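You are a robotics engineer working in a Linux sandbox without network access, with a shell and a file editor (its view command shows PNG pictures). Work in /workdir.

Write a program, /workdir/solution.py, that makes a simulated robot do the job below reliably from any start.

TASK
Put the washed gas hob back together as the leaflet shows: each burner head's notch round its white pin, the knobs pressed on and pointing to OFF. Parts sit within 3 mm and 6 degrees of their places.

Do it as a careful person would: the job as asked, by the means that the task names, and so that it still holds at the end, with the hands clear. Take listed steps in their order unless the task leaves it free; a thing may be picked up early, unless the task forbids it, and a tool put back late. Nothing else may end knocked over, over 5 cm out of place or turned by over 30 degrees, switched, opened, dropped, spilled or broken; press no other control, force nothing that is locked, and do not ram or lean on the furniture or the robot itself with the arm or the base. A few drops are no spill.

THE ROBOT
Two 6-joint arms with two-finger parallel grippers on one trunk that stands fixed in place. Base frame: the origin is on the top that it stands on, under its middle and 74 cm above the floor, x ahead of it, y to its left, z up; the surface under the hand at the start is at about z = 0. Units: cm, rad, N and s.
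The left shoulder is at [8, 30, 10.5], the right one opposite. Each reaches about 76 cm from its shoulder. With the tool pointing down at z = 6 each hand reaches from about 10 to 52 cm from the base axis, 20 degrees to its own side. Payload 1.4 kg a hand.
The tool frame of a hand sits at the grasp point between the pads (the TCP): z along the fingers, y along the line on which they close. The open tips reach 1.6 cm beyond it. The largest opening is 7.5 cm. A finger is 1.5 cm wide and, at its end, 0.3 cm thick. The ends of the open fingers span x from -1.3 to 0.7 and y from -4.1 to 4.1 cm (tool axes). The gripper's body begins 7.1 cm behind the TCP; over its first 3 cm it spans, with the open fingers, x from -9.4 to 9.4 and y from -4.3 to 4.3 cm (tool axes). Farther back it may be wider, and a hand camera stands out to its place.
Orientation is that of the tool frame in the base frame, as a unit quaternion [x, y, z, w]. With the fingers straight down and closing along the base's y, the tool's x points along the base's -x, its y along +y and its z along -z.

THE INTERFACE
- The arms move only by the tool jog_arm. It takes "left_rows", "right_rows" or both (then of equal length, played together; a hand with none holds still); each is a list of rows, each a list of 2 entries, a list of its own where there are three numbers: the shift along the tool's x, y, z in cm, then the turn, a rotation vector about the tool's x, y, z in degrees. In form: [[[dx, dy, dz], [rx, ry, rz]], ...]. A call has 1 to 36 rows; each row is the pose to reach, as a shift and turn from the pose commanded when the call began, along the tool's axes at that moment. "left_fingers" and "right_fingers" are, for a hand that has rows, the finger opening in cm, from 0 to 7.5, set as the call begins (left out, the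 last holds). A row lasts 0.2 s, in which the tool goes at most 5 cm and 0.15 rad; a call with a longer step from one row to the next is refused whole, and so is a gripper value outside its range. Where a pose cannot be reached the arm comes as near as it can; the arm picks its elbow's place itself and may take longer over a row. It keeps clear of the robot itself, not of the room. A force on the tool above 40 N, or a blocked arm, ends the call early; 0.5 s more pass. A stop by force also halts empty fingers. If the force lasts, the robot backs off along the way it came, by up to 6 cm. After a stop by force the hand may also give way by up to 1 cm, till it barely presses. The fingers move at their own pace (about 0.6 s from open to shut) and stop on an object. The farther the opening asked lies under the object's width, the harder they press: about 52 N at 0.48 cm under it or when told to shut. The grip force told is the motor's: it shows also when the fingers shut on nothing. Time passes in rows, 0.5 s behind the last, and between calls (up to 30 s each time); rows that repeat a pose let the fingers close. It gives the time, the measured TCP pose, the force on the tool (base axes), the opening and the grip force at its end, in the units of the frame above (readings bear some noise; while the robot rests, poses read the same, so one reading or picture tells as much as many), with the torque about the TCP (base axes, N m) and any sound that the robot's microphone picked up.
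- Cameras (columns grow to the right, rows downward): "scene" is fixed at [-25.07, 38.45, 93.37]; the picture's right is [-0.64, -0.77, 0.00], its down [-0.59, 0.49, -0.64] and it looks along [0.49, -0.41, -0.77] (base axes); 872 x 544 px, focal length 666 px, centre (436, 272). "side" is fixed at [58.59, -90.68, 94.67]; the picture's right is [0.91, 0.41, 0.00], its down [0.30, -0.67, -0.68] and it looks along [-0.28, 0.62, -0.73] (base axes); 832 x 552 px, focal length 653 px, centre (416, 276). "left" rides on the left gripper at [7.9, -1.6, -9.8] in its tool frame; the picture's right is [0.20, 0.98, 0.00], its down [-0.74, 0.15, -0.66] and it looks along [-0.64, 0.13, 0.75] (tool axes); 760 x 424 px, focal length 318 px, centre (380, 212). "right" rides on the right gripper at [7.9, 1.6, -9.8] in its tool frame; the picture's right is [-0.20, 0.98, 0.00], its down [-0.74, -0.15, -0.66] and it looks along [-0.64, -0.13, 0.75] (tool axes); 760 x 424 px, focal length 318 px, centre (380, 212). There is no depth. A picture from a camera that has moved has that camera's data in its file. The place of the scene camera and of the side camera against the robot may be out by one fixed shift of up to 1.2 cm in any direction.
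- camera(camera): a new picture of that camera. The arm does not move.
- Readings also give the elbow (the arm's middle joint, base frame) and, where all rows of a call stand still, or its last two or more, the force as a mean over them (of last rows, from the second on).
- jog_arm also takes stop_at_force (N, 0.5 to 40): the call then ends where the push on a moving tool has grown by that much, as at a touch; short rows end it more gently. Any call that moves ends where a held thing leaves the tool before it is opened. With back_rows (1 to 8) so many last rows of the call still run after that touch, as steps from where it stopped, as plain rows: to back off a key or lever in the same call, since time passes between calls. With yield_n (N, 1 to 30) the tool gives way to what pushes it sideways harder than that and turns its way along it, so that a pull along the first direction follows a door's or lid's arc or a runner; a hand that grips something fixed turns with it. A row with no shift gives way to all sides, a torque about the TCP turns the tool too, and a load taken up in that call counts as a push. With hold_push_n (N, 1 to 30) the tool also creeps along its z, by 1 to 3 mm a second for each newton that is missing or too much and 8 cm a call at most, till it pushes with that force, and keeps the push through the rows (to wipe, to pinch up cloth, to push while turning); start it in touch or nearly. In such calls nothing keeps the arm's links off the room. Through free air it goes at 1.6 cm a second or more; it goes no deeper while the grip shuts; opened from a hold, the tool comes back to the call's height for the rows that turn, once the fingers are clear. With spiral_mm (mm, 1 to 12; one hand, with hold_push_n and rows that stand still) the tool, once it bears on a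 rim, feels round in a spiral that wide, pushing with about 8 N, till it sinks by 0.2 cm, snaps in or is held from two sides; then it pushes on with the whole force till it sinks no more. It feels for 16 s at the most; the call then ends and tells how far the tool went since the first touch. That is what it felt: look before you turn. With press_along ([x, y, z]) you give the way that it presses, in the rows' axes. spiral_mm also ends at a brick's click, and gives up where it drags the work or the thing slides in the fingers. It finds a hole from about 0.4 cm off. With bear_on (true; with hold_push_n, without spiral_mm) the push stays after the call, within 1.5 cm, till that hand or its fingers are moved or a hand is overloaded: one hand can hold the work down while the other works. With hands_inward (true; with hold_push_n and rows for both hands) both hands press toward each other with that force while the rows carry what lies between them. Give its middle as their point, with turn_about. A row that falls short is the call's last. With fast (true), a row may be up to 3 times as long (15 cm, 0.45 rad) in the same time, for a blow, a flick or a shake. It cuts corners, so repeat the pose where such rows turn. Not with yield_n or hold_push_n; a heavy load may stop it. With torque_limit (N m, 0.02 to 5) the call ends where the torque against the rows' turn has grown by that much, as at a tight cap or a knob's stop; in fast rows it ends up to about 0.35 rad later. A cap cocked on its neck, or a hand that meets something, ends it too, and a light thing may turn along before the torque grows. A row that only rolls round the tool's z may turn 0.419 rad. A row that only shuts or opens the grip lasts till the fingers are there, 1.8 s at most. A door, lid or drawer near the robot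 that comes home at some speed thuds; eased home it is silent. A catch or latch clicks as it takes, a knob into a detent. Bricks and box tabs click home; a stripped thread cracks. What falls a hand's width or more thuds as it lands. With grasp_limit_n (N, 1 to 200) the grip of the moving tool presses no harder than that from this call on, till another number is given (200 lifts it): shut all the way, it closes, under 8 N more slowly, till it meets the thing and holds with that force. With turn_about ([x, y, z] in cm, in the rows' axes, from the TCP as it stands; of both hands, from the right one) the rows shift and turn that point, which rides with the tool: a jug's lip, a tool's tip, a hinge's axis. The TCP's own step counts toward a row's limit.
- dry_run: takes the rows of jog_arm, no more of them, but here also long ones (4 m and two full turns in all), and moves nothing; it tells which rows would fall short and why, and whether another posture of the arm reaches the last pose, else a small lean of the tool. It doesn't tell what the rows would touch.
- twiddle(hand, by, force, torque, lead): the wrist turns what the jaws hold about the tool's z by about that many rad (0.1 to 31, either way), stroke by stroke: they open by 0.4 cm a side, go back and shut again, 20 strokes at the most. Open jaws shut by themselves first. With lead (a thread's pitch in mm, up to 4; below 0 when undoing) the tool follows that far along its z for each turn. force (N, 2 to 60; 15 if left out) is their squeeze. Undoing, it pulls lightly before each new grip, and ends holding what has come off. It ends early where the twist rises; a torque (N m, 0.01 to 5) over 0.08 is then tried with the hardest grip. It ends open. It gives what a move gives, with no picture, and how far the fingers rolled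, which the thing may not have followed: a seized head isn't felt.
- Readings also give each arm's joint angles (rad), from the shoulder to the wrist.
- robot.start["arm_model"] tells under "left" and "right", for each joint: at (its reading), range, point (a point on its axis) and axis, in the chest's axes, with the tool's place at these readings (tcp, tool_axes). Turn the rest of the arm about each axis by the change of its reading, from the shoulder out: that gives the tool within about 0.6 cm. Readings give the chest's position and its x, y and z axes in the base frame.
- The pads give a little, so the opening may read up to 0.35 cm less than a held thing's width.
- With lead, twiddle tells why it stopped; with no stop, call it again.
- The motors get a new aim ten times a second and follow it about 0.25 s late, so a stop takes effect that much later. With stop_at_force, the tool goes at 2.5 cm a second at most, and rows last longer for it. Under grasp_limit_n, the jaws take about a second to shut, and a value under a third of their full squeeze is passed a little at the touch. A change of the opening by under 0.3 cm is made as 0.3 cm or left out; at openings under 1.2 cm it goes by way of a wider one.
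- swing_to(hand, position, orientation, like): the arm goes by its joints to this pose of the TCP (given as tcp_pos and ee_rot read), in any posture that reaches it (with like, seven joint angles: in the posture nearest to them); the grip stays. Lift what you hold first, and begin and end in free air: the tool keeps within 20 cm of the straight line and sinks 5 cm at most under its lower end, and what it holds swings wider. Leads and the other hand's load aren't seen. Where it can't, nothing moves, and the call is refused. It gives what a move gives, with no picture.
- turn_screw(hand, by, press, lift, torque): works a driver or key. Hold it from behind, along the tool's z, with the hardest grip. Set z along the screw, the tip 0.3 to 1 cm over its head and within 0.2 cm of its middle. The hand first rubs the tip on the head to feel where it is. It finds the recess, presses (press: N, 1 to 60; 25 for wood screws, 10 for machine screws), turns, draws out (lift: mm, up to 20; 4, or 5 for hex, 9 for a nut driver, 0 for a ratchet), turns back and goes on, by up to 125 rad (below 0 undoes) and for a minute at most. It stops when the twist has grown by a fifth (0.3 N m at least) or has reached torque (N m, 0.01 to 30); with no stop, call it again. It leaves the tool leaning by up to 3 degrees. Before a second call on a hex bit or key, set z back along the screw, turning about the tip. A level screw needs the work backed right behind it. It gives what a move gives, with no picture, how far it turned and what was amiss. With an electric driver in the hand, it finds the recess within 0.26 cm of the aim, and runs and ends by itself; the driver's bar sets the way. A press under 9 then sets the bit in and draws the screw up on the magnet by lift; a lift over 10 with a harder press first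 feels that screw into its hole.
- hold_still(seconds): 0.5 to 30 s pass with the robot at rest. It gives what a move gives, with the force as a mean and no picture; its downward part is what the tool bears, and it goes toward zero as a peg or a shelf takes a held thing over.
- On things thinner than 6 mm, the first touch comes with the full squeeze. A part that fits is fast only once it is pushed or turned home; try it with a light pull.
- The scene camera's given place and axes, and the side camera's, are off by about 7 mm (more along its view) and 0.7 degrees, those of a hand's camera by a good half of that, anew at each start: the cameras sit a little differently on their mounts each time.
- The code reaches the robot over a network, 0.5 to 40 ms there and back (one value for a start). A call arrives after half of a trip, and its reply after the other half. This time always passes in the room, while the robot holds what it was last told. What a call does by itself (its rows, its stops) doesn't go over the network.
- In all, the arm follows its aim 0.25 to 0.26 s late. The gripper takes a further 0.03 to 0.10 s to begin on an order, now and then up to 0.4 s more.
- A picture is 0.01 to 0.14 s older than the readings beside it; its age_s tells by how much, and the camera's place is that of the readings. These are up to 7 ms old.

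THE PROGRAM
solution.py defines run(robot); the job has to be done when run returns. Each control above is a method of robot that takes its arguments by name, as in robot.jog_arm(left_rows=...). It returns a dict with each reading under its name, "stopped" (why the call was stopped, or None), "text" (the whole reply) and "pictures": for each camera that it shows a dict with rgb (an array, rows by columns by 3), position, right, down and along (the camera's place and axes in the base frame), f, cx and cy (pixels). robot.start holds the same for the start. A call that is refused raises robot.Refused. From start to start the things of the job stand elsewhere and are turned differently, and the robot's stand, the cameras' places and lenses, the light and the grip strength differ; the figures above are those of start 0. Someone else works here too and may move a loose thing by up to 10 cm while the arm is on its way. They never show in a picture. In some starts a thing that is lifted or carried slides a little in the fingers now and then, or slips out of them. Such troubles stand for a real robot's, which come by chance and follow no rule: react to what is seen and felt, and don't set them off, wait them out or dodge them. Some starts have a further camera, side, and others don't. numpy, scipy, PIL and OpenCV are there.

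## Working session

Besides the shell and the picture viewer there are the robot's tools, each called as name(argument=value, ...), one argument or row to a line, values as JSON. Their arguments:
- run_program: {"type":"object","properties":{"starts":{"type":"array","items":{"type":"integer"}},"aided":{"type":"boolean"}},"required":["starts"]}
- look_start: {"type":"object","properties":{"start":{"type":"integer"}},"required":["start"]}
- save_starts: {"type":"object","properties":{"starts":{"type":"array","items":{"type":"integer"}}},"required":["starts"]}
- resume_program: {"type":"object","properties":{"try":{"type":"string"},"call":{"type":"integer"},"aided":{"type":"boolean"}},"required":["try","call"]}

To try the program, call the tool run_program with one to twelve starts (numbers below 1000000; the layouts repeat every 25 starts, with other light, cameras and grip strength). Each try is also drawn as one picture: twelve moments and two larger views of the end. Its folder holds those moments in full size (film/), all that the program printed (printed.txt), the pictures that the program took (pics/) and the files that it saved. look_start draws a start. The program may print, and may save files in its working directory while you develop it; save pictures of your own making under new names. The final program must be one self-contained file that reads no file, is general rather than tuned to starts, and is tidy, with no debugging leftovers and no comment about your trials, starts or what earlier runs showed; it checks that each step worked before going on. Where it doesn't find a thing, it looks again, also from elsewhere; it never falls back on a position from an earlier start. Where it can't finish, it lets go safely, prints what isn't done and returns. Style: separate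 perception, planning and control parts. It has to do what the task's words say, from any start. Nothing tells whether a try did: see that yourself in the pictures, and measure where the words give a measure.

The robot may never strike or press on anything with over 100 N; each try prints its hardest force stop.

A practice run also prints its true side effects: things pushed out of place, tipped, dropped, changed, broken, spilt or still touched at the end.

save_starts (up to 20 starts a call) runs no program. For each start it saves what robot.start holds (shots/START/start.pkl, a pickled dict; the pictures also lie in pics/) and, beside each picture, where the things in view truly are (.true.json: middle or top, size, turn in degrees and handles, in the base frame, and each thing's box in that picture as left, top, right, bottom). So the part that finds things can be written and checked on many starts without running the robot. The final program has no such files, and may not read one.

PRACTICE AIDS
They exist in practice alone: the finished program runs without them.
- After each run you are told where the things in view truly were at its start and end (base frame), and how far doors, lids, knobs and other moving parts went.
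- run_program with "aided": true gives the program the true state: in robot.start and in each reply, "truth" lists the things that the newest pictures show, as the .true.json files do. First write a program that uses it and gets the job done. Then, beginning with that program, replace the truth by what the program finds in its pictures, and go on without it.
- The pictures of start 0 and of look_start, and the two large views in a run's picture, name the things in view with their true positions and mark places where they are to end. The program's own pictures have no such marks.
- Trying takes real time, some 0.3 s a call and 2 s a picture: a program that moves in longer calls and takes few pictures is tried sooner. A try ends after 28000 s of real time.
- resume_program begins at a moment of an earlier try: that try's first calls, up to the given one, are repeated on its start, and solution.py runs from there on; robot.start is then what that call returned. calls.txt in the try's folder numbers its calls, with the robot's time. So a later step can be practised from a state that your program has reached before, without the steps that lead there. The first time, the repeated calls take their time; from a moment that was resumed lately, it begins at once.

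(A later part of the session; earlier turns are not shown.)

```bash
cd /workdir/dev; grep -h "Giving up\|Error\|REFUSED" /workdir/runs/0{1,2}*/trace.txt | sed 's/^\[[^]]*\] //' | cut -c1-150 | sort | uniq -c | sort -rn | head -20; awk 'length>120{print FILENAME":"FNR": "$0}' p*_*.py
```

```text
     12 TypeError: can't multiply sequence by non-int of type 'numpy.bool'
      8 RuntimeError: cap
      8     if s.t>CAP: raise RuntimeError('cap')
      4 ValueError: matmul: Input operand 1 has a mismatch in its core dimension 0, with gufunc signature (n?,k),(k,m?)->(n?,m?) (size 4 is different from 0)
      3 REFUSED swing_to it found no way there; nothing moved
      3 IndexError: index 60 is out of bounds for axis 0 with size 30
      2 PRINT Giving up: what looked like a pan support is out of reach.
      2 PRINT Giving up: the large burner's pan support can't be put in its place.
      1 PRINT Giving up: what looked like a small burner head is out of reach.
      1 PRINT Giving up: the left knob can't be put in its place.
p2_models.py:32:         shape.solids += [Tube(FLANGE, 0, FLANGE_TOP, at=at), Tube(outer, 0, CUP_TOP, inner, at), Tube(0.246, 0, 2.9, at=pin)]
p2_models.py:73:             for a, b, count in (((tip, top), (end, top), 7), ((tip, under), (post, under), 6), ((tip, under), (tip, top), 1),
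p2_models.py:125:         shape.line((radius - 0.85, 0, HEAD_TOP), (radius - 0.05, 0, HEAD_TOP), 4, tag="notch", T=flat(0, 0, 0, s * notch))
p2_models.py:165:                 [(radius, HEAD_BOTTOM, HEAD_TOP, 1), (recess, HEAD_TOP, HEAD_TOP, 1)], (recess + 0.4, HEAD_TOP), (37, 90, 180))
p2_models.py:180: STANDS = Shape([*SLOPES[1:], Block.box((-17, 36), (80, 150), (-5, 15))])  # the leaflets and the next table's tall things
p3_fit.py:50:         """Where edges lie that get brighter towards one of 16 directions; from 16 on, of either sign. It has a border."""
p3_fit.py:73:     Of a dark shape only the outline counts, and from close by its "rim", "spigot" and an inner wall's "lip" and "floor".
p3_fit.py:97:                 index = index[np.where(self.tagged("lip", "floor"), wall, (sign != 0) | sharp & self.tagged("rim", "spigot"))]
p5_map.py:158:         merit = self.score + self.agreement("mark", "notch") / 4 + self.shows("spigot") * (self.agreement("spigot") - 0.45) / 3
p5_map.py:167:         points = apply(self.seen, np.concatenate([r * around for r in np.arange(0.2, self.thing.kind.radius - 0.9, 0.1)]) + z * UP)
p5_map.py:276:                                  (1.4 if size == "large" else 0.8, CUP_TOP, CUP_TOP, 1)], False, HOB_TOP) for size in BURNERS]
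p5_map.py:308:     """Fits a part that is about at T and turned anyhow about its axis. Returns the sighting that its guess is left at."""
p6_scene.py:17:     """Where a hand's camera truly sits in the tool's frame, from the outlines of the fingers; None if they don't show."""
p6_scene.py:46:     snug, free = (measure(view, kind, expected, across, angle, hiding) for across, angle in ((0.08, rad(1.2)), (0.4, rad(6))))
p6_scene.py:60:     score = min(sighting.score, sighting.support() + (0.15 if mirroring else 0.03)) if sighting.thing.astray else sighting.score
p6_scene.py:108:         things = [(part.shape, part.pose) for part in self.loose if part is not without and (doubtful or not part.doubtful)]
p6_scene.py:171:         fresh = (T for T in likely_poses(view, camera, kind, poses, 3.6) if sum(norm(T[:3, 3] - at) < 2.5 for at in tried) < 4)
p6_scene.py:206:         """The pose of a cap that is seen to lie on its head, or None. Against the dark ring it is hard to find otherwise."""
p6_scene.py:261:             sighting = max((Sighting(view, part, hiding=hiding, tags=tags) for tags in (ROUND_TAGS, None)), key=Sighting.merit)
p6_scene.py:304:         best = max((Sighting(view.pinned(world), head, around=around, start=flat(0, 0, 0, rad(yaw))) for yaw in (0, -5, 5)),
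p7_plan.py:9:     """Spheres (x, y, z, radius) in the tool's frame that outline both fingers, and what their backs sweep as they shut."""
p7_plan.py:136:         grid = itertools.product(range(-135, 136, 15), (17, 23, 30, 37, 45), (12, 17, 24), (-15, 0, 15, 30), range(-90, 91, 45))
p7_plan.py:188:                 + [Hold((0, 0), rad(heading), lean, 0.4, 3.45, 5.2, 3, False) for heading in range(0, 360, 15) for lean in leans])
p7_plan.py:248:         stages = ((-0.3, self.low, 1), (-0.3, self.rim - 0.1, 1), (0.55, self.rim - 0.3, 1), (0.3, 0.1, 0.3), (0, -0.15, 0))
p7_plan.py:253: HEAD_SEATS = {size: Seat(f"the {size} burner head", HEADS[size], at, CUP_TOP - HEAD_BOTTOM, 180) for size, at in BURNERS.items()}
p7_plan.py:256:          *([Seat(f"the {size} burner cap", CAPS[size], at, CAP_SEAT, under=HEAD_SEATS[size])] for size, at in BURNERS.items()),
p7_plan.py:270:     return scene.things(without) + [(STANDS, scene.hob.pose), (WALL, scene.hob.pose), (waiting, np.eye(4)), (MAST, np.eye(4))]
p7_plan.py:363:     return min((max(0, norm((scene.hob.pose @ seat.pose)[:3, 3] - base) - 42) / 5 for base in bases for seat in seats), default=0)
p7_plan.py:367:     """The best grasp that brings a part straight to one of the seats, and that seat. It thinks of the part's twin, too."""
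p7_plan.py:381:     return min((each.towards(each, failed) for each in ratings), key=lambda grasp: grasp.cost + (grasp.hand is not busy))
p7_plan.py:401:     """Grasps that bring a part to a spot on the table from which it can go to a seat, each with the cost of both legs."""
p7_plan.py:448:     tools, ways = np.array([hold.tool for hold in options]), [list(turnings(kind, hold, planner.spheres)) for hold in options]
p7_plan.py:456:     again = rate(frames[:, None] @ kind.lying(part.pose[:3, :3]) @ tools) + [min(way[0] for way in each) for each in ways]
p8_control.py:157:         """Takes the load through goals. Under the height `touch` it pushes lightly, and at the end it lets its weight rest."""
p8_control.py:165:         """Pushes the load straight down with this force, or pulls it up, and eases off again. Returns what was heard."""
p9_job.py:95:         grid = np.array(list(itertools.product(np.arange(TABLE_FRONT + 1, 33, 3.0), np.arange(-63, 64, 3.0), [1 - HOB_TOP])))
p9_job.py:206:         """Lowers the fingers round a part and shuts them. Before each move, `find` looks for its pose; the last is returned."""
p9_job.py:237:         seen = self.grab(grasp, f"the {kind.name}", 0 if part.toppled else kind.period, lambda: self.watch(hand, part).pose)
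p9_job.py:262:         """Looks at the hob and the held part. Gives the tool's pose that has the part at `place`, and how far off it is."""
p9_job.py:348:         grasp = min((plan_righting(self.scene, part, hand, self.failed) for hand in self.hands), key=lambda each: each.cost)
```

```bash
cd /workdir/dev; mkdir -p bak/v9; cp p*_*.py bak/v9/; ls; wc -l p*_*.py; awk 'length>120{print FILENAME":"FNR": "$0}' p*_*.py
```

```text
an1.py
an2.py
an3.py
an4.py
bak
build.py
bundle.py
c1.py
c1b.py
c2.py
cases.pkl
d1.py
d2.py
d3.py
dbg.py
dims.pkl
dims2.pkl
dims2a.pkl
dv.py
e1.py
ed.py
ex1.py
ex2.py
ex3.py
ex4.py
f1.py
finger.pkl
g1.py
g10.py
g2.py
g3.py
g4.py
g5.py
g6.py
g7.py
g8.py
g9.py
gf.py
gm.py
h1.py
h2.py
hobs.pkl
k1.py
k2.py
k3.py
k4.py
k5.py
k6.py
k7.py
kin.py
lib.py
lint.py
m1.py
m2.py
mont.py
nopath.pkl
only.py
ov.py
p1_geom.py
p2_models.py
p3_fit.py
p4_kin.py
p5_map.py
p6_scene.py
p7_plan.py
p8_control.py
p9_job.py
py
refit.py
replay.py
rv.py
s1.py
s10.py
s11.py
s12.py
s13.py
s14.py
s15.py
s16.py
s17.py
s18.py
s19.py
s2.py
s20.py
s21.py
s22.py
s23.py
s24.py
s25.py
s26.py
s27.py
s28.py
s29.py
s3.py
s30.py
s31.py
s32.py
s33.py
s34.py
s35.py
s36.py
s37.py
s38.py
s39.py
s4.py
s40.py
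s41.py
s42.py
s43.py
s44.py
s45.py
s46.py
s47.py
s48.py
s49.py
s5.py
s50.py
s51.py
s52.py
s53.py
s54.py
s6.py
s7.py
s8.py
s9.py
sc.pkl
sc.py
sc2.py
skew.py
sm
snap.py
t1.py
tl2.py
topple.py
tr
v1.py
w1.py
x1.py
x2.py
x3.py
x9.py
   236 p1_geom.py
   195 p2_models.py
   221 p3_fit.py
   158 p4_kin.py
   339 p5_map.py
   319 p6_scene.py
   469 p7_plan.py
   178 p8_control.py
   518 p9_job.py
  2633 total
p2_models.py:32:         shape.solids += [Tube(FLANGE, 0, FLANGE_TOP, at=at), Tube(outer, 0, CUP_TOP, inner, at), Tube(0.246, 0, 2.9, at=pin)]
p2_models.py:73:             for a, b, count in (((tip, top), (end, top), 7), ((tip, under), (post, under), 6), ((tip, under), (tip, top), 1),
p2_models.py:125:         shape.line((radius - 0.85, 0, HEAD_TOP), (radius - 0.05, 0, HEAD_TOP), 4, tag="notch", T=flat(0, 0, 0, s * notch))
p2_models.py:165:                 [(radius, HEAD_BOTTOM, HEAD_TOP, 1), (recess, HEAD_TOP, HEAD_TOP, 1)], (recess + 0.4, HEAD_TOP), (37, 90, 180))
p2_models.py:180: STANDS = Shape([*SLOPES[1:], Block.box((-17, 36), (80, 150), (-5, 15))])  # the leaflets and the next table's tall things
p3_fit.py:50:         """Where edges lie that get brighter towards one of 16 directions; from 16 on, of either sign. It has a border."""
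p3_fit.py:73:     Of a dark shape only the outline counts, and from close by its "rim", "spigot" and an inner wall's "lip" and "floor".
p3_fit.py:97:                 index = index[np.where(self.tagged("lip", "floor"), wall, (sign != 0) | sharp & self.tagged("rim", "spigot"))]
p5_map.py:158:         merit = self.score + self.agreement("mark", "notch") / 4 + self.shows("spigot") * (self.agreement("spigot") - 0.45) / 3
p5_map.py:167:         points = apply(self.seen, np.concatenate([r * around for r in np.arange(0.2, self.thing.kind.radius - 0.9, 0.1)]) + z * UP)
p5_map.py:276:                                  (1.4 if size == "large" else 0.8, CUP_TOP, CUP_TOP, 1)], False, HOB_TOP) for size in BURNERS]
p5_map.py:308:     """Fits a part that is about at T and turned anyhow about its axis. Returns the sighting that its guess is left at."""
p6_scene.py:17:     """Where a hand's camera truly sits in the tool's frame, from the outlines of the fingers; None if they don't show."""
p6_scene.py:46:     snug, free = (measure(view, kind, expected, across, angle, hiding) for across, angle in ((0.08, rad(1.2)), (0.4, rad(6))))
p6_scene.py:60:     score = min(sighting.score, sighting.support() + (0.15 if mirroring else 0.03)) if sighting.thing.astray else sighting.score
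p6_scene.py:108:         things = [(part.shape, part.pose) for part in self.loose if part is not without and (doubtful or not part.doubtful)]
p6_scene.py:171:         fresh = (T for T in likely_poses(view, camera, kind, poses, 3.6) if sum(norm(T[:3, 3] - at) < 2.5 for at in tried) < 4)
p6_scene.py:206:         """The pose of a cap that is seen to lie on its head, or None. Against the dark ring it is hard to find otherwise."""
p6_scene.py:261:             sighting = max((Sighting(view, part, hiding=hiding, tags=tags) for tags in (ROUND_TAGS, None)), key=Sighting.merit)
p6_scene.py:304:         best = max((Sighting(view.pinned(world), head, around=around, start=flat(0, 0, 0, rad(yaw))) for yaw in (0, -5, 5)),
p7_plan.py:9:     """Spheres (x, y, z, radius) in the tool's frame that outline both fingers, and what their backs sweep as they shut."""
p7_plan.py:136:         grid = itertools.product(range(-135, 136, 15), (17, 23, 30, 37, 45), (12, 17, 24), (-15, 0, 15, 30), range(-90, 91, 45))
p7_plan.py:188:                 + [Hold((0, 0), rad(heading), lean, 0.4, 3.45, 5.2, 3, False) for heading in range(0, 360, 15) for lean in leans])
p7_plan.py:248:         stages = ((-0.3, self.low, 1), (-0.3, self.rim - 0.1, 1), (0.55, self.rim - 0.3, 1), (0.3, 0.1, 0.3), (0, -0.15, 0))
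p7_plan.py:253: HEAD_SEATS = {size: Seat(f"the {size} burner head", HEADS[size], at, CUP_TOP - HEAD_BOTTOM, 180) for size, at in BURNERS.items()}
p7_plan.py:256:          *([Seat(f"the {size} burner cap", CAPS[size], at, CAP_SEAT, under=HEAD_SEATS[size])] for size, at in BURNERS.items()),
p7_plan.py:270:     return scene.things(without) + [(STANDS, scene.hob.pose), (WALL, scene.hob.pose), (waiting, np.eye(4)), (MAST, np.eye(4))]
p7_plan.py:363:     return min((max(0, norm((scene.hob.pose @ seat.pose)[:3, 3] - base) - 42) / 5 for base in bases for seat in seats), default=0)
p7_plan.py:367:     """The best grasp that brings a part straight to one of the seats, and that seat. It thinks of the part's twin, too."""
p7_plan.py:381:     return min((each.towards(each, failed) for each in ratings), key=lambda grasp: grasp.cost + (grasp.hand is not busy))
p7_plan.py:401:     """Grasps that bring a part to a spot on the table from which it can go to a seat, each with the cost of both legs."""
p7_plan.py:448:     tools, ways = np.array([hold.tool for hold in options]), [list(turnings(kind, hold, planner.spheres)) for hold in options]
p7_plan.py:456:     again = rate(frames[:, None] @ kind.lying(part.pose[:3, :3]) @ tools) + [min(way[0] for way in each) for each in ways]
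p8_control.py:157:         """Takes the load through goals. Under the height `touch` it pushes lightly, and at the end it lets its weight rest."""
p8_control.py:165:         """Pushes the load straight down with this force, or pulls it up, and eases off again. Returns what was heard."""
p9_job.py:95:         grid = np.array(list(itertools.product(np.arange(TABLE_FRONT + 1, 33, 3.0), np.arange(-63, 64, 3.0), [1 - HOB_TOP])))
p9_job.py:206:         """Lowers the fingers round a part and shuts them. Before each move, `find` looks for its pose; the last is returned."""
p9_job.py:237:         seen = self.grab(grasp, f"the {kind.name}", 0 if part.toppled else kind.period, lambda: self.watch(hand, part).pose)
p9_job.py:262:         """Looks at the hob and the held part. Gives the tool's pose that has the part at `place`, and how far off it is."""
p9_job.py:348:         grasp = min((plan_righting(self.scene, part, hand, self.failed) for hand in self.hands), key=lambda each: each.cost)
```

```bash
cd /workdir/dev; cat build.py; cat ed.py; cat p1_geom.py
```

```text
import glob,sys
src=''.join(open(f).read().rstrip('\n')+'\n\n\n' for f in sorted(glob.glob('/workdir/dev/p[0-9]*_*.py')))
src=src.rstrip('\n')+'\n'
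for extra in sys.argv[1:]: src+='\n\n'+open('/workdir/dev/'+extra).read()
open('/workdir/solution.py','w').write(src); compile(src,'solution.py','exec'); print(len(src.splitlines()),'lines')
def sub(f,a,b,n=1):
    s=open(f).read(); assert s.count(a)>=1,(f,a); open(f,'w').write(s.replace(a,b) if n==0 else s.replace(a,b,n))
def between(f,a,b,new):
    s=open(f).read(); i=s.index(a); j=s.index(b,i+1) if b else len(s); open(f,'w').write(s[:i]+new+s[j:])
import contextlib
import copy
import functools
import itertools

import cv2
import numpy as np
from scipy.linalg import block_diag
from scipy.sparse.csgraph import dijkstra
from scipy.spatial import ConvexHull
from scipy.spatial.transform import Rotation

# ======================================================================================
# Geometry: poses are 4x4 matrices, lengths are in cm
# ======================================================================================

UP = np.array([0.0, 0.0, 1.0])
rad = np.radians


def pose(position=(0, 0, 0), rotation=None):
    T = np.eye(4)
    T[:3, 3] = position
    if rotation is not None:
        T[:3, :3] = rotation
    return T


def turn(vector):
    return cv2.Rodrigues(np.asarray(vector, float))[0]


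def turn_vector(R):
    return Rotation.from_matrix(R[:3, :3]).as_rotvec()


def flat(x, y, z=0.0, yaw=0.0):
    """An upright pose."""
    return pose((x, y, z), turn((0, 0, yaw)))


def inv(T):
    return pose(-T[:3, :3].T @ T[:3, 3], T[:3, :3].T)


def apply(T, points):
    return np.asarray(points, float) @ T[:3, :3].T + T[:3, 3]


def shifted(T, shift):
    return pose(T[:3, 3] + shift, T[:3, :3])


def yaw_of(T):
    return np.arctan2(T[1, 0] - T[0, 1], T[0, 0] + T[1, 1])


def tilt_of(T):
    return np.arccos(np.clip(T[2, 2], -1, 1))


def wrap(angle, period=2 * np.pi):
    return (angle + period / 2) % period - period / 2


def norm(v):
    return np.linalg.norm(v, axis=-1)


def unit(v):
    return v / (norm(v)[..., None] + 1e-12)


def twist(T):
    return np.r_[T[:3, 3], turn_vector(T)]


def from_twist(v):
    return pose(v[:3], turn(v[3:]))


class Tube:
    """An upright cylinder, hollow if it has an inner radius."""

    def __init__(self, radius, z0, z1, inner=0.0, at=(0.0, 0.0)):
        self.radius, self.z0, self.z1, self.inner, self.at = radius, z0, z1, inner, np.array(at, float)
        self.bounds = np.r_[self.at - radius, z0], np.r_[self.at + radius, z1]

    def entry(self, origin, rays, shrink):
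        """Ray parameter at which each ray enters the solid (inf where it misses)."""
        o, d = origin[:2] - self.at, rays[:, :2]
        a, b = (d * d).sum(1) + 1e-12, d @ o

        def span(r):
            square = b * b - a * (o @ o - r * r)
            root = np.sqrt(np.maximum(square, 0))
            return (-b - root) / a, (-b + root) / a, square > 0

        dz = np.where(np.abs(rays[:, 2]) < 1e-9, 1e-9, rays[:, 2])
        ta, tb = (self.z0 + shrink - origin[2]) / dz, (self.z1 - shrink - origin[2]) / dz
        near, far, hit = span(self.radius - shrink)
        near = np.maximum(np.maximum(near, np.minimum(ta, tb)), 0)
        far = np.minimum(far, np.maximum(ta, tb))
        if self.inner:
            near_in, far_in, hit_in = span(self.inner + shrink)
            near = np.where(hit_in & (near >= near_in) & (near < far_in), far_in, near)
        return np.where(hit & (near < far), near, np.inf)

    def distance(self, points):
        r, z = norm(points[..., :2] - self.at), points[..., 2]
        across = np.maximum(r - self.radius, self.inner - r) if self.inner else r - self.radius
        along = np.maximum(z - self.z1, self.z0 - z)
        return np.where((across > 0) & (along > 0), np.hypot(across, along), np.maximum(across, along))


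class Rod:
    """Everything within a radius of a line segment."""

    def __init__(self, a, b, radius):
        self.a, self.span, self.radius = np.asarray(a, float), np.subtract(b, a), radius
        self.bounds = np.minimum(a, b) - radius, np.maximum(a, b) + radius

    def entry(self, origin, rays, shrink):
        """Where each ray passes closest to the rod's axis, if it goes through the rod."""
        squares, offset = (rays * rays).sum(1), self.a - origin

        def across(v):
            return v - rays * ((rays @ v) / squares)[:, None]

        a, b = across(offset), across(self.span)
        s = np.clip(-(a * b).sum(1) / ((b * b).sum(1) + 1e-9), 0, 1)[:, None]
        t = ((offset + s * self.span) * rays).sum(1) / squares
        return np.where((norm(a + s * b) < self.radius - shrink) & (t > 0), t, np.inf)

    def distance(self, points):
        s = np.clip((points - self.a) @ self.span / (self.span @ self.span + 1e-9), 0, 1)
        return norm(points - self.a - s[..., None] * self.span) - self.radius


class Block:
    """The convex hull of some corners."""

    def __init__(self, corners):
        self.corners = np.asarray(corners, float)
        self.planes = np.unique(ConvexHull(self.corners).equations.round(5), axis=0)
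        self.bounds = self.corners.min(0), self.corners.max(0)

    @classmethod
    def box(cls, xs, ys, zs, T=np.eye(4)):
        return cls(apply(T, [(x, y, z) for x in xs for y in ys for z in zs]))

    def entry(self, origin, rays, shrink):
        rate = rays @ self.planes[:, :3].T
        rate = np.where(np.abs(rate) < 1e-9, 1e-9, rate)
        t = -(self.planes[:, :3] @ origin + self.planes[:, 3] + shrink) / rate
        near = np.maximum(np.where(rate < 0, t, -np.inf).max(1), 0)
        far = np.where(rate > 0, t, np.inf).min(1)
        return np.where(near < far, near, np.inf)

    def distance(self, points):
        return (points @ self.planes[:, :3].T + self.planes[:, 3]).max(-1)


class Shape:
    """A rigid thing: the solids it is made of and samples of the edges that show in a picture.

    Each sample has a point, a tangent, a direction towards its brighter side (or zero) and a tag.
    """

    def __init__(self, solids=(), dark=False):
        self.dark = dark
        self.solids, self.limbs, self.tags = list(solids), [], []
        self.samples = np.zeros((0, 10))

    def _tag(self, tag):
        if tag not in self.tags:
            self.tags.append(tag)
        return self.tags.index(tag)

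    def numbers(self, tags):
        return [i for i, tag in enumerate(self.tags) if tag in tags]

    def _add(self, points, tangents, bright, tag):
        rows = np.c_[points, tangents, bright, np.full(len(points), self._tag(tag))]
        self.samples = np.r_[self.samples, rows]

    def circle(self, radius, z, count, at=(0, 0), bright=0, tag="outline", gap=0.0):
        """bright: +1 if brighter outside, -1 if inside; gap: half the angle left out round +x."""
        a = gap + (np.arange(count) + 0.5) / count * 2 * (np.pi - gap)
        out = np.c_[np.cos(a), np.sin(a), 0 * a]
        self._add(radius * out + (*at, z), np.cross(UP, out), bright * out, tag)

    def line(self, a, b, count, bright=(0, 0, 0), tag="outline", T=np.eye(4)):
        a, b = apply(T, [a, b])
        s = (np.arange(count)[:, None] + 0.5) / count
        self._add(a + s * (b - a), np.tile(unit(b - a), (count, 1)), np.tile(T[:3, :3] @ bright, (count, 1)), tag)

    def limb(self, radius, z0, z1, count, at=(0, 0), bright=0, tag="outline"):
        """The two lines along which an upright cylinder turns away from the viewer."""
        self.limbs.append((radius, z0, z1, count, np.array(at, float), bright, self._tag(tag)))

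    def spigot(self, radius, length):
        """A peg underneath. From above it is in the shade, so its edges count only from below or edge-on."""
        self.solids.append(Tube(radius, 0, length))
        self.circle(radius, 0, 20, tag="spigot")
        self.limb(radius, 0, length, 3, tag="spigot")

    def edges(self, eye):
        rows = [self.samples]
        for radius, z0, z1, count, at, bright, tag in self.limbs:
            d = eye[:2] - at
            z = z0 + (np.arange(count) + 0.5) / count * (z1 - z0)
            for sign in (-1, 1):
                a = np.arctan2(d[1], d[0]) + sign * np.arccos(min(1.0, radius / (norm(d) + 1e-9)))
                out = np.array([np.cos(a), np.sin(a), 0])
                row = np.tile(np.r_[at + radius * out[:2], 0, UP, bright * out, tag], (count, 1))
                row[:, 2] = z
                rows.append(row)
        rows = np.concatenate(rows)
        return rows[(eye[2] < 0.25 * norm(eye)) | ~np.isin(rows[:, 9], self.numbers(["spigot"]))]

    def entry(self, T, origin, rays, shrink=0.03):
        origin, rays = apply(inv(T), origin), rays @ T[:3, :3]
        return np.min([solid.entry(origin, rays, shrink) for solid in self.solids], axis=0)

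    def distance(self, T, points):
        """From each point to the shape; beyond a hand's width it is only a lower bound."""
        points = apply(inv(T), points)
        low, high = np.min([s.bounds[0] for s in self.solids], 0), np.max([s.bounds[1] for s in self.solids], 0)
        distance = np.maximum(low - points, points - high).max(-1)
        near = distance < 9
        if near.any():
            distance[near] = np.min([solid.distance(points[near]) for solid in self.solids], axis=0)
        return distance
```

```bash
cd /workdir/dev; cat p9_job.py
```

```text
# ======================================================================================
# The job
# ======================================================================================


class Job:
    """Finds the hob, then fetches and seats the parts in the leaflet's order."""

    ATTEMPTS = 28
    SURE = 0.66

    def __init__(self, robot):
        self.robot, self.scene = robot, Scene()
        for side in ("left", "right"):
            self.scene.add_hand(Hand(robot, side))
        self.hands = list(self.scene.hands.values())
        self.fixed = [name for name in robot.start["pictures"] if name not in self.scene.hands]
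        self.open_seats = [seat for step in STEPS for seat in step]
        self.refits = dict.fromkeys(self.open_seats, 0)
        self.busy, self.acquainted, self.failed = None, [], []
        self.taken_from, self.lifted_to = None, None
        self.ground, self.covered, self.lost, self.lost_at = None, None, None, None

    # ---- Looking and moving

    def look(self, name):
        hand = self.scene.hands.get(name)
        return self.scene.view(name, hand.picture() if hand else self.robot.camera(camera=name)["pictures"][name])

    def reach(self, hand, posture, fingers=None):
        """Takes an arm to a posture, round all that is in the way. False if there is no such way."""
        if fingers and fingers < hand.opening - 1:
            hand.grip(fingers)
        path = planner_for(self.scene, hand, max(hand.opening, fingers or 0)).path(hand.commanded(), posture)
        if path is None or not hand.can_follow(path):
            return False
        hand.bias /= 2
        hand.follow(path, 0.65 if hand.load else 0.92, fingers)
        return True

    def move(self, hand, posture, fingers=None):
        if not self.reach(hand, posture, fingers):
            raise Mishap(f"the {hand.side} arm finds no free way")

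    def rise(self, hand, height):
        """Lifts the tool straight up, by less if the arm doesn't reach so high."""
        arm = self.scene.arm(hand)
        for share in (1, 0.7, 0.4):
            goal = shifted(arm.tool(hand.q), share * height * UP)
            q, stretch = arm.solve(goal)
            if stretch > 0.1 and arm.room(q) > 0:
                return hand.follow(hand.line(arm, [goal], 1.5), 0.35)

    def park(self, hand):
        if norm(hand.q - parked(hand)) > 0.1:
            self.move(hand, parked(hand))

    def engage(self, hand):
        """Makes a hand the one in use. The first time, it learns its arm's errors from looks at the hob."""
        for other in self.hands:
            if other is not hand:
                self.park(other)
        self.busy = hand
        if hand not in self.acquainted:
            self.acquainted.append(hand)
            postures, cameras = outlooks(self.scene, hand)
            corners = [(x, y, 0) for x in np.linspace(-11, 11, 4) for y in np.linspace(-17, 17, 5)]
            worth = prospect(cameras, apply(self.scene.hob.pose, corners)).mean(1)
            for roll in (-0.8, 0.8, 0):
                if self.reach(hand, postures[np.argmax(worth - 0.3 * np.abs(postures[:, 5] - roll))], 7.5):
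                    self.scene.sight_hob(self.look(hand.side))

    # ---- Finding things

    def prepare(self):
        """Draws the arms in, finds how the hands' cameras sit, and finds the hob and the parts."""
        for hand in self.hands:
            hand.follow([np.r_[hand.q[0], parked(hand)[1:]]])
            views = []
            for opening in (3.0, 7.5):
                hand.grip(opening)
                views.append(self.look(hand.side))
            mount = fit_mount(views)
            hand.mount = hand.mount if mount is None else mount
        for azimuth in (0, 40, -40):
            for hand in self.hands if azimuth else ():
                hand.follow([np.r_[rad(azimuth), parked(hand)[1:]]])
            for name in self.fixed + list(self.scene.hands):
                if not self.scene.hob:
                    self.scene.find_hob(self.look(name))
            if self.scene.hob:
                break
        else:
            raise Mishap("the hob is nowhere to be seen")
        grid = np.array(list(itertools.product(np.arange(TABLE_FRONT + 1, 33, 3.0), np.arange(-63, 64, 3.0), [1 - HOB_TOP])))
        on_hob = np.all(np.abs(grid[:, :2]) < HOB_HALF, axis=1)
        self.ground = apply(self.scene.hob.pose, grid + np.outer(on_hob, HOB_TOP * UP))
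        self.ground = self.ground[on_hob | self.scene.on_table(self.ground)]
        self.covered = 1.0 * (self.ground[:, 2] > HOB_TOP)
        self.overview()
        self.survey(self.missing, 8)

    def missing(self):
        """The kinds of which fewer parts have been found than are still needed."""
        return [kind for kind in KINDS
                if len(self.scene.parts(kind, self.SURE)) < sum(seat.kind is kind for seat in self.open_seats)]

    def comb(self, view):
        """Searches a view for the parts that are missing, and notes how much of the table it shows."""
        scene = self.scene
        scene.sight_hob(view)
        scene.search(view, self.missing())
        if self.lost in self.missing():
            scene.search_astray(view, self.lost, self.lost_at)
        scene.keep(view)
        points = apply(inv(scene.camera(view)), self.ground)
        shown = view.in_sight(points, scene.hiding(view)) * np.minimum(1, view.f / norm(points) / 10.5)
        self.covered = np.maximum(self.covered, shown)

    def glance(self):
        """Takes fresh views of the table, to tell where it is bare by now."""
        for name in self.fixed:
            self.scene.keep(self.look(name))

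    def overview(self):
        for hand in self.hands:
            self.park(hand)
        for name in self.fixed:
            self.comb(self.look(name))

    def survey(self, needed, looks):
        """Looks over the table with the hands' cameras for as long as `needed`, first where least has been seen."""
        if not needed():
            return
        near, spread = (self.scene.hob.pose[:3, 3], 50) if self.lost is None else (self.lost_at, 16)
        weights = 0.03 + np.exp(-np.square(norm(self.ground - near) / spread))
        options = {hand: outlooks(self.scene, hand) for hand in self.hands}
        worth = {hand: prospect(cameras, self.ground) for hand, (_, cameras) in options.items()}
        for _ in range(looks):
            gains = {hand: np.maximum(worth[hand] - self.covered, 0) @ weights * (1.5 if hand is self.busy else 1)
                     for hand in self.hands}
            hand = max(gains, key=lambda each: gains[each].max())
            postures, best = options[hand][0], gains[hand].argmax()
            worth[hand][norm(postures - postures[best]) < 0.5] = 0
            self.engage(hand)
            if self.reach(hand, postures[best], 7.5):
                self.comb(self.look(hand.side))
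            if not needed():
                return

    def lose(self, kind, at, fallen=True):
        """A part has fallen or isn't where it was: the table and the hob round there have to be looked over again."""
        self.lost, self.lost_at = kind, at * (1, 1, 0)
        self.scene.fallen |= {kind} if fallen else set()
        self.covered[norm(self.ground - self.lost_at) < 25] = 0

    def watch(self, hand, part):
        """Takes a close look at a part."""
        view = self.look(hand.side)
        sighting = self.scene.sight_part(view, part)
        if sighting is None:
            if part.examined or self.lost is not part.kind:
                self.lose(part.kind, part.pose[:3, 3], fallen=False)
            self.scene.dismiss(part)
            self.comb(view)
            raise Mishap(f"the {part.kind.name} isn't where it was")
        return sighting

    def locate(self, kind):
        """A part of this kind whose place and turn are known from close by."""
        scene = self.scene
        if self.lost is kind:
            self.survey(lambda: kind in self.missing(), 5)
        if not scene.parts(kind, self.SURE):
            self.covered[:] = 0
            self.overview()
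            self.survey(lambda: not scene.parts(kind, self.SURE), 10)
        if not scene.parts(kind):
            raise Mishap(f"no {kind.name} is to be seen")
        part = scene.parts(kind)[0]
        for hand, posture in () if part.examined else close_looks(scene, part, self.busy)[:30:5]:
            self.engage(hand)
            if self.reach(hand, posture, 7.5):
                self.watch(hand, part)
            if part.examined:
                break
        if not part.examined:
            scene.dismiss(part)
            raise Mishap(f"what looked like a {kind.name} is out of reach")
        for other in [other for other in scene.loose if other.doubtful]:
            scene.remove(other)
        return part

    # ---- Handling parts

    def hover(self, grasp):
        """Brings the open fingers to above a part, higher where there is little room."""
        hand, hold = grasp.hand, grasp.hold
        self.engage(hand)
        self.failed.append((hand, grasp.origin @ hold.tool))  # till the part is in its place
        planner = planner_for(self.scene, hand, hold.opening)
        tools = np.array([grasp.origin @ pose(rise * hold.away) @ hold.tool for rise in (PICK_RISE, PICK_RISE + 2)])
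        self.move(hand, planner.arm.solve(tools[np.argmin(planner.rate(tools) + (0, 0.8))])[0], hold.opening)

    def grab(self, grasp, name, period, find):
        """Lowers the fingers round a part and shuts them. Before each move, `find` looks for its pose; the last is returned."""
        hand, hold = grasp.hand, grasp.hold
        height = (self.scene.arm(hand).tool(hand.q) - grasp.origin @ hold.tool)[2, 3]
        tight = hold.opening - hold.width < 1.5 or grasp.cost > 4.5
        for level in (3.8, 1.8, 0, 0, 0) if height > PICK_RISE + 1 else (1.8 if tight else 0, 0, 0, 0):
            seen = find()
            at = like(period, seen, grasp.origin)
            moved = twist(inv(grasp.origin) @ at)
            if norm(moved[:3]) > 2 or norm(moved[3:]) > rad(15):
                raise Mishap(f"{name} has moved")
            arm, goal, away = self.scene.arm(hand), at @ hold.tool, at[:3, :3] @ hold.away
            off = (arm.tool(hand.q) - goal)[:3, 3]
            if norm(off) < 0.2:
                break
            with contextlib.suppress(Shortfall):
                hand.glide(arm, shifted(goal, max(off @ away, level) * away), shifted(goal, level * away))
                if (arm.tool(hand.q) - goal)[:3, 3] @ away > level + 0.9:
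                    break
        if norm((arm.tool(hand.q) - goal)[:3, 3]) > 0.65:
            raise Mishap(f"the fingers don't get round {name}")
        hand.hold = hold
        hand.grip(0)
        if not max(0.12, hold.width - 0.6) < hand.opening < hold.width + 0.45:
            hand.grip(hold.opening)
            raise Mishap(f"the fingers didn't shut on {name}")
        return seen

    def pick(self, grasp, part):
        """Takes up a part and sees that it is held."""
        hand, kind = grasp.hand, part.kind
        self.hover(grasp)
        seen = self.grab(grasp, f"the {kind.name}", 0 if part.toppled else kind.period, lambda: self.watch(hand, part).pose)
        at = like(kind.period, seen, grasp.origin)
        self.scene.remove(part)
        self.taken_from = flat(*at[:2, 3], 0, yaw_of(at))
        hand.load, hand.held = kind, inv(self.scene.arm(hand).tool(hand.q)) @ at @ grasp.hold.swing
        self.lifted_to = self.scene.arm(hand).solve(shifted(self.scene.arm(hand).tool(hand.q), PICK_RISE * UP))[0]
        hand.play(hand.commanded()[None])
        self.rise(hand, PICK_RISE)
        self.check_load(hand, self.look(hand.side))
        self.failed.append((hand, grasp.goal @ grasp.hold.tool))

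    def check_load(self, hand, view):
        """Sees how the part sits in the fingers now."""
        held = self.scene.sight_load(view) if hand.is_holding() else None
        if held is None:
            raise Mishap(f"the {hand.load.name} isn't seen in the fingers")
        hand.held = held

    def sight_hob(self, view):
        sighting = self.scene.sight_hob(view)
        if sighting is None:
            raise Mishap("the hob doesn't show well")
        return sighting

    def gauge(self, hand, place):
        """Looks at the hob and the held part. Gives the tool's pose that has the part at `place`, and how far off it is."""
        view = self.look(hand.side)
        hob = self.sight_hob(view)
        self.check_load(hand, view)
        return hob.pose @ place @ inv(hand.held), twist(inv(hob.seen @ place) @ inv(hand.mount) @ hand.held)

    def bring(self, hand, frames, rise):
        """Carries the held part to above that one of these poses which suits the hand best, and returns it."""
        tools = frames @ inv(hand.held)
        raised = poses(tools[:, :3, 3] + rise * UP, tools[:, :3, :3])
        planner = Planner(self.scene.arm(hand), obstacles(self.scene, hand), hand.opening + 1)
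        costs = planner.rate(tools, -0.2) + planner.rate(raised, -0.2)
        for i in np.argsort(costs)[:9]:
            if np.isfinite(costs[i]) and self.reach(hand, planner.arm.solve(raised[i])[0]):
                return frames[i]
        raise Mishap(f"the {hand.load.name} can't be put there as it is held")

    def line_up(self, hand, place, level, within):
        """Brings the held part to `level` over its place on the hob. Returns the tool's pose that will seat it."""
        for count in range(5):
            goal, off = self.gauge(hand, place)
            if norm(off[:2]) < within + 0.03 * count and off[2] < level + 0.4 and norm(off[3:]) < rad(2):
                break
            hand.glide(self.scene.arm(hand), shifted(goal, max(off[2], level) * UP), shifted(goal, level * UP))
        return goal

    def insert(self, hand, seat):
        """Works the held part into its seat and sees that it went in. If not, it tries from another side."""
        scene, tried = self.scene, np.zeros(8)
        place = inv(scene.hob.pose) @ self.bring(hand, scene.hob.pose @ seat.pose @ symmetries(seat.kind), seat.high)
        for attempt in range(4):
            straight = not seat.cant and attempt < 2
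            goal = self.line_up(hand, place, seat.low, 0.1 if straight else 0.17)
            ways = goal @ hand.held @ np.array([seat.way_in(a) for a in rad(range(0, 360, 45))]) @ inv(hand.held)
            costs = Planner(scene.arm(hand), obstacles(scene, hand), hand.opening).rate(ways[:, 1], -0.5) + tried
            tried += np.roll([2, 1, 0, 0, 0, 0, 0, 1], costs.argmin())
            way = ways[costs.argmin()]
            if straight or np.isinf(costs.min()):
                way = [shifted(goal, seat.low * UP), way[-1]]
            hand.bear_down(scene.arm(hand), way, (goal @ hand.held)[2, 3] + seat.rim)
            off = self.gauge(hand, place)[1]
            if off[2] < seat.entered and seat.kind is SUPPORT:
                off = self.centre(hand, place, off)
            if off[2] < seat.entered and seat.fits(from_twist(off * (1, 1, 0, 0, 0, 1)), 0.04):
                return place
            self.rise(hand, seat.low - off[2])
        raise Mishap(f"{seat.name} doesn't go in")

    def centre(self, hand, place, off):
        """Shifts a part that has play in its seat to the middle of it, allowing for how it slides as it is set down."""
        allowance = -0.4 * off[:3] * (1, 1, 0)
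        for count in range(4):
            if norm(off[:2]) < 0.1 + 0.02 * count:
                break
            goal = self.line_up(hand, place @ pose(allowance), 0.45, 0.08)
            hand.bear_down(self.scene.arm(hand), [shifted(goal, -0.1 * UP)], (goal @ hand.held)[2, 3])
            off = self.gauge(hand, place)[1]
            allowance = np.clip(allowance - 0.6 * off[:3] * (1, 1, 0), -0.2, 0.2)
        return off

    def press_home(self, hand, seat, place):
        """Presses a knob on, harder each time, till it snaps home and stays there under a light pull."""
        for force in (19, 25, 31):
            if "snap" in hand.press(force) or force > 30:
                if "pop" not in hand.press(-4) and self.gauge(hand, place)[1][2] < 0.2:
                    return
        raise Mishap(f"{seat.name} doesn't go home")

    def release(self, hand):
        """Lets go of a part that rests on something, and rises clear of it."""
        kind, hand.load, hand.bias = hand.load, None, np.zeros(6)
        hand.shake(hand.q[None])
        hand.grip(hand.hold.opening)
        self.rise(hand, PICK_RISE)
        return kind

    def put_down(self, hand, frames):
        """Sets the held part on the table, at one of these poses."""
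        spot = self.bring(hand, frames, PICK_RISE)
        self.check_load(hand, self.look(hand.side))
        hand.bear_down(self.scene.arm(hand), [shifted(spot, -0.2 * UP) @ inv(hand.held)], spot[2, 3])
        self.scene.add(self.release(hand), spot)

    def set_upright(self, part):
        """Takes up a toppled part, turns it as far upright as the hand can, and lets it go just over the table."""
        self.glance()
        grasp = min((plan_righting(self.scene, part, hand, self.failed) for hand in self.hands), key=lambda each: each.cost)
        if np.isinf(grasp.cost):
            part.defer()
            raise Mishap(f"there is no way to set the {part.kind.name} upright")
        hand, tool = grasp.hand, grasp.goal @ grasp.hold.tool
        self.pick(grasp, part)
        self.bring(hand, (tool @ hand.held)[None], PICK_RISE)
        hand.glide(self.scene.arm(hand), tool)
        hand.grip(grasp.hold.opening)
        self.lose(self.release(hand), grasp.goal[:3, 3])
        self.comb(self.look(hand.side))

    def inspect(self, hand, seat, place):
        """Where on the hob the part lies that is to be at `place`; None if this look doesn't tell."""
        scene, view = self.scene, self.look(hand.side)
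        hob = scene.sight_hob(view, [(seat.kind.shape, inv(scene.camera(view)) @ scene.hob.pose @ place)])
        if hob is None:
            return None
        sighting = measure_seated(view, seat.kind, hob.seen @ place, scene.hiding(view))
        return inv(hob.seen) @ sighting.seen if sighting.score > 0.4 else None

    def confirm(self, hand, seat, place):
        """Sees whether the part that was let go sits right. If it doesn't, it counts as loose again."""
        scene, found = self.scene, self.inspect(hand, seat, place)

        def loosen():
            return scene.add(seat.kind, scene.hob.pose @ (place if found is None else found), astray=True)

        if found is None or not seat.fits(inv(place) @ found):
            part = loosen()
            posture = next((posture for each, posture in close_looks(scene, part, hand) if each is hand), None)
            arrived = posture is not None and self.reach(hand, posture, 7.5)
            scene.remove(part)
            found = self.inspect(hand, seat, place) if arrived else found
        if found is None or not seat.fits(inv(place) @ found, 0.015 * self.refits[seat]):
            self.refits[seat] += 1
            loosen()
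            raise Mishap(f"{seat.name} doesn't sit right")
        scene.placed.append((seat.kind.shape, place @ seat.settled(inv(place) @ found)))
        self.open_seats.remove(seat)
        self.failed.clear()
        self.lost = self.lost if self.lost in self.missing() else None

    def true_up(self, seat):
        """True if a head under its cap is seen to point the right way. If it doesn't, both are turned back together."""
        scene = self.scene
        yaw = scene.sight_turn(self.look(self.busy.side), seat.kind, seat.pose)
        if yaw is not None and abs(yaw) < rad(3.2):
            return True
        grasp = plan_twist(scene, seat, self.busy, self.failed)
        if np.isinf(grasp.cost):
            raise Mishap(f"{seat.name} is out of reach")
        self.hover(grasp)
        if yaw is not None:
            hand = grasp.hand
            at = self.grab(grasp, seat.name, 0, lambda: self.sight_hob(self.look(hand.side)).pose @ seat.pose)
            arm = scene.arm(hand)
            try:
                hand.glide(arm, at @ flat(0, 0, 0, -yaw) @ inv(at) @ arm.tool(hand.q))
            finally:
                self.release(hand)
        return False

    def serve(self, step):
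        """True if the seats of a step are all filled. If they aren't, one part is brought a stage nearer to one."""
        seats = [seat for seat in step if seat in self.open_seats]
        if seats:
            self.fetch(self.locate(seats[0].kind), seats)
        return not seats

    def fetch(self, part, seats):
        """Seats a part, or else sets it upright or takes it to where it can be held better."""
        if part.toppled:
            return self.set_upright(part)
        if seats[0].under and seats[0].fits(like(0, inv(self.scene.hob.pose @ seats[0].pose) @ part.pose, np.eye(4))):
            self.scene.remove(part)
            return self.confirm(self.busy, seats[0], seats[0].pose)
        grasp, seat = plan_direct(self.scene, part, seats, self.busy, self.failed)
        if grasp.cost > 7:
            self.glance()
            for relay, cost in plan_relays(self.scene, part, seats, self.failed):
                if cost + 3 < grasp.cost:
                    self.pick(relay, part)
                    return self.put_down(relay.hand, relay.goal @ symmetries(part.kind))
        if np.isinf(grasp.cost):
            part.defer()
            raise Mishap(f"there is no way to bring the {part.kind.name} to its place")
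        self.pick(grasp, part)
        place = self.insert(grasp.hand, seat)
        if seat.kind is KNOB:
            self.press_home(grasp.hand, seat, place)
        self.release(grasp.hand)
        self.confirm(grasp.hand, seat, place)

    # ---- When things go wrong

    def recover(self, hand):
        """Lifts the hand clear. What it still holds is laid on the table, and what it has dropped is looked for."""
        scene, tool = self.scene, self.scene.arm(hand).tool(hand.q)
        dropped, hand.bias = hand.load and not hand.is_holding(), np.zeros(6)
        if dropped:
            self.lose(hand.load, (tool @ hand.held)[:3, 3])
            hand.load = None
        if planner_for(scene, hand).clearances(hand.q[None])[0] < 3:
            self.rise(hand, 6 if hand.load else PICK_RISE)
        if dropped:
            hand.grip(7.5)
            self.comb(self.look(hand.side))
        if hand.load:
            self.glance()
            spots = itertools.islice(free_spots(scene, hand.load, [hand], tool[:3, 3]), 10)
            frames = [flat(*spot[:2], 0, rad(yaw)) for spot in spots for yaw in range(0, 360, 20)]
            self.put_down(hand, np.array(frames + [self.taken_from]))

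    def let_go(self, hand):
        """Takes the held part back, if there is a way, then lowers it onto whatever is under it and lets it go."""
        with contextlib.suppress(Mishap):
            self.reach(hand, self.lifted_to)
        planner = planner_for(self.scene, hand)
        tools = np.array([shifted(planner.arm.tool(hand.q), -depth * UP) for depth in np.arange(0, 40, 0.3)])
        goal = tools[np.argmin(planner.clearances(planner.arm.solve(tools)[0])[0] > 0.3)]
        with contextlib.suppress(Mishap):
            hand.follow(hand.line(planner.arm, [goal], 1.5), 0.3)
        at = (planner.arm.tool(hand.q) @ hand.held)[:3, 3]
        self.lose(self.release(hand), at)

    def persist(self, attempts, action, subject):
        """Repeats an action till it says that it is through; False if it never does. Mishaps make it try other ways."""
        for _ in range(attempts):
            try:
                if action(subject):
                    return True
            except Mishap as mishap:
                print(f"Trying again: {mishap}.")
                self.free_hand()
        return False

    def work(self):
        """Goes through the leaflet's steps in their order."""
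        self.prepare()
        for step in STEPS:
            if not self.persist(self.ATTEMPTS, self.serve, step):
                raise Mishap(f"a {step[0].kind.name} can't be put in its place")
            if step[0].under and not self.persist(7, self.true_up, step[0].under):
                print(f"Not done: {step[0].under.name} isn't seen to point the right way.")

    def free_hand(self):
        """Leaves the hand in use empty and clear of things."""
        for remedy in (self.recover, self.recover, self.let_go, self.let_go) if self.busy else ():
            with contextlib.suppress(Mishap):
                if remedy == self.recover or self.busy.load:
                    remedy(self.busy)
                return

    def finish(self):
        """Draws both arms back, and says what isn't done."""
        self.free_hand()
        for hand in self.hands if self.scene.hob else ():
            with contextlib.suppress(Mishap):
                self.park(hand)
        for seat in self.open_seats:
            print(f"Not done: {seat.name} isn't in its place.")


def run(robot):
    job = Job(robot)
    try:
        job.work()
    except (Mishap, robot.Refused, ArithmeticError, LookupError, ValueError) as trouble:
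        print(f"Giving up: {trouble}.")
    job.finish()
```

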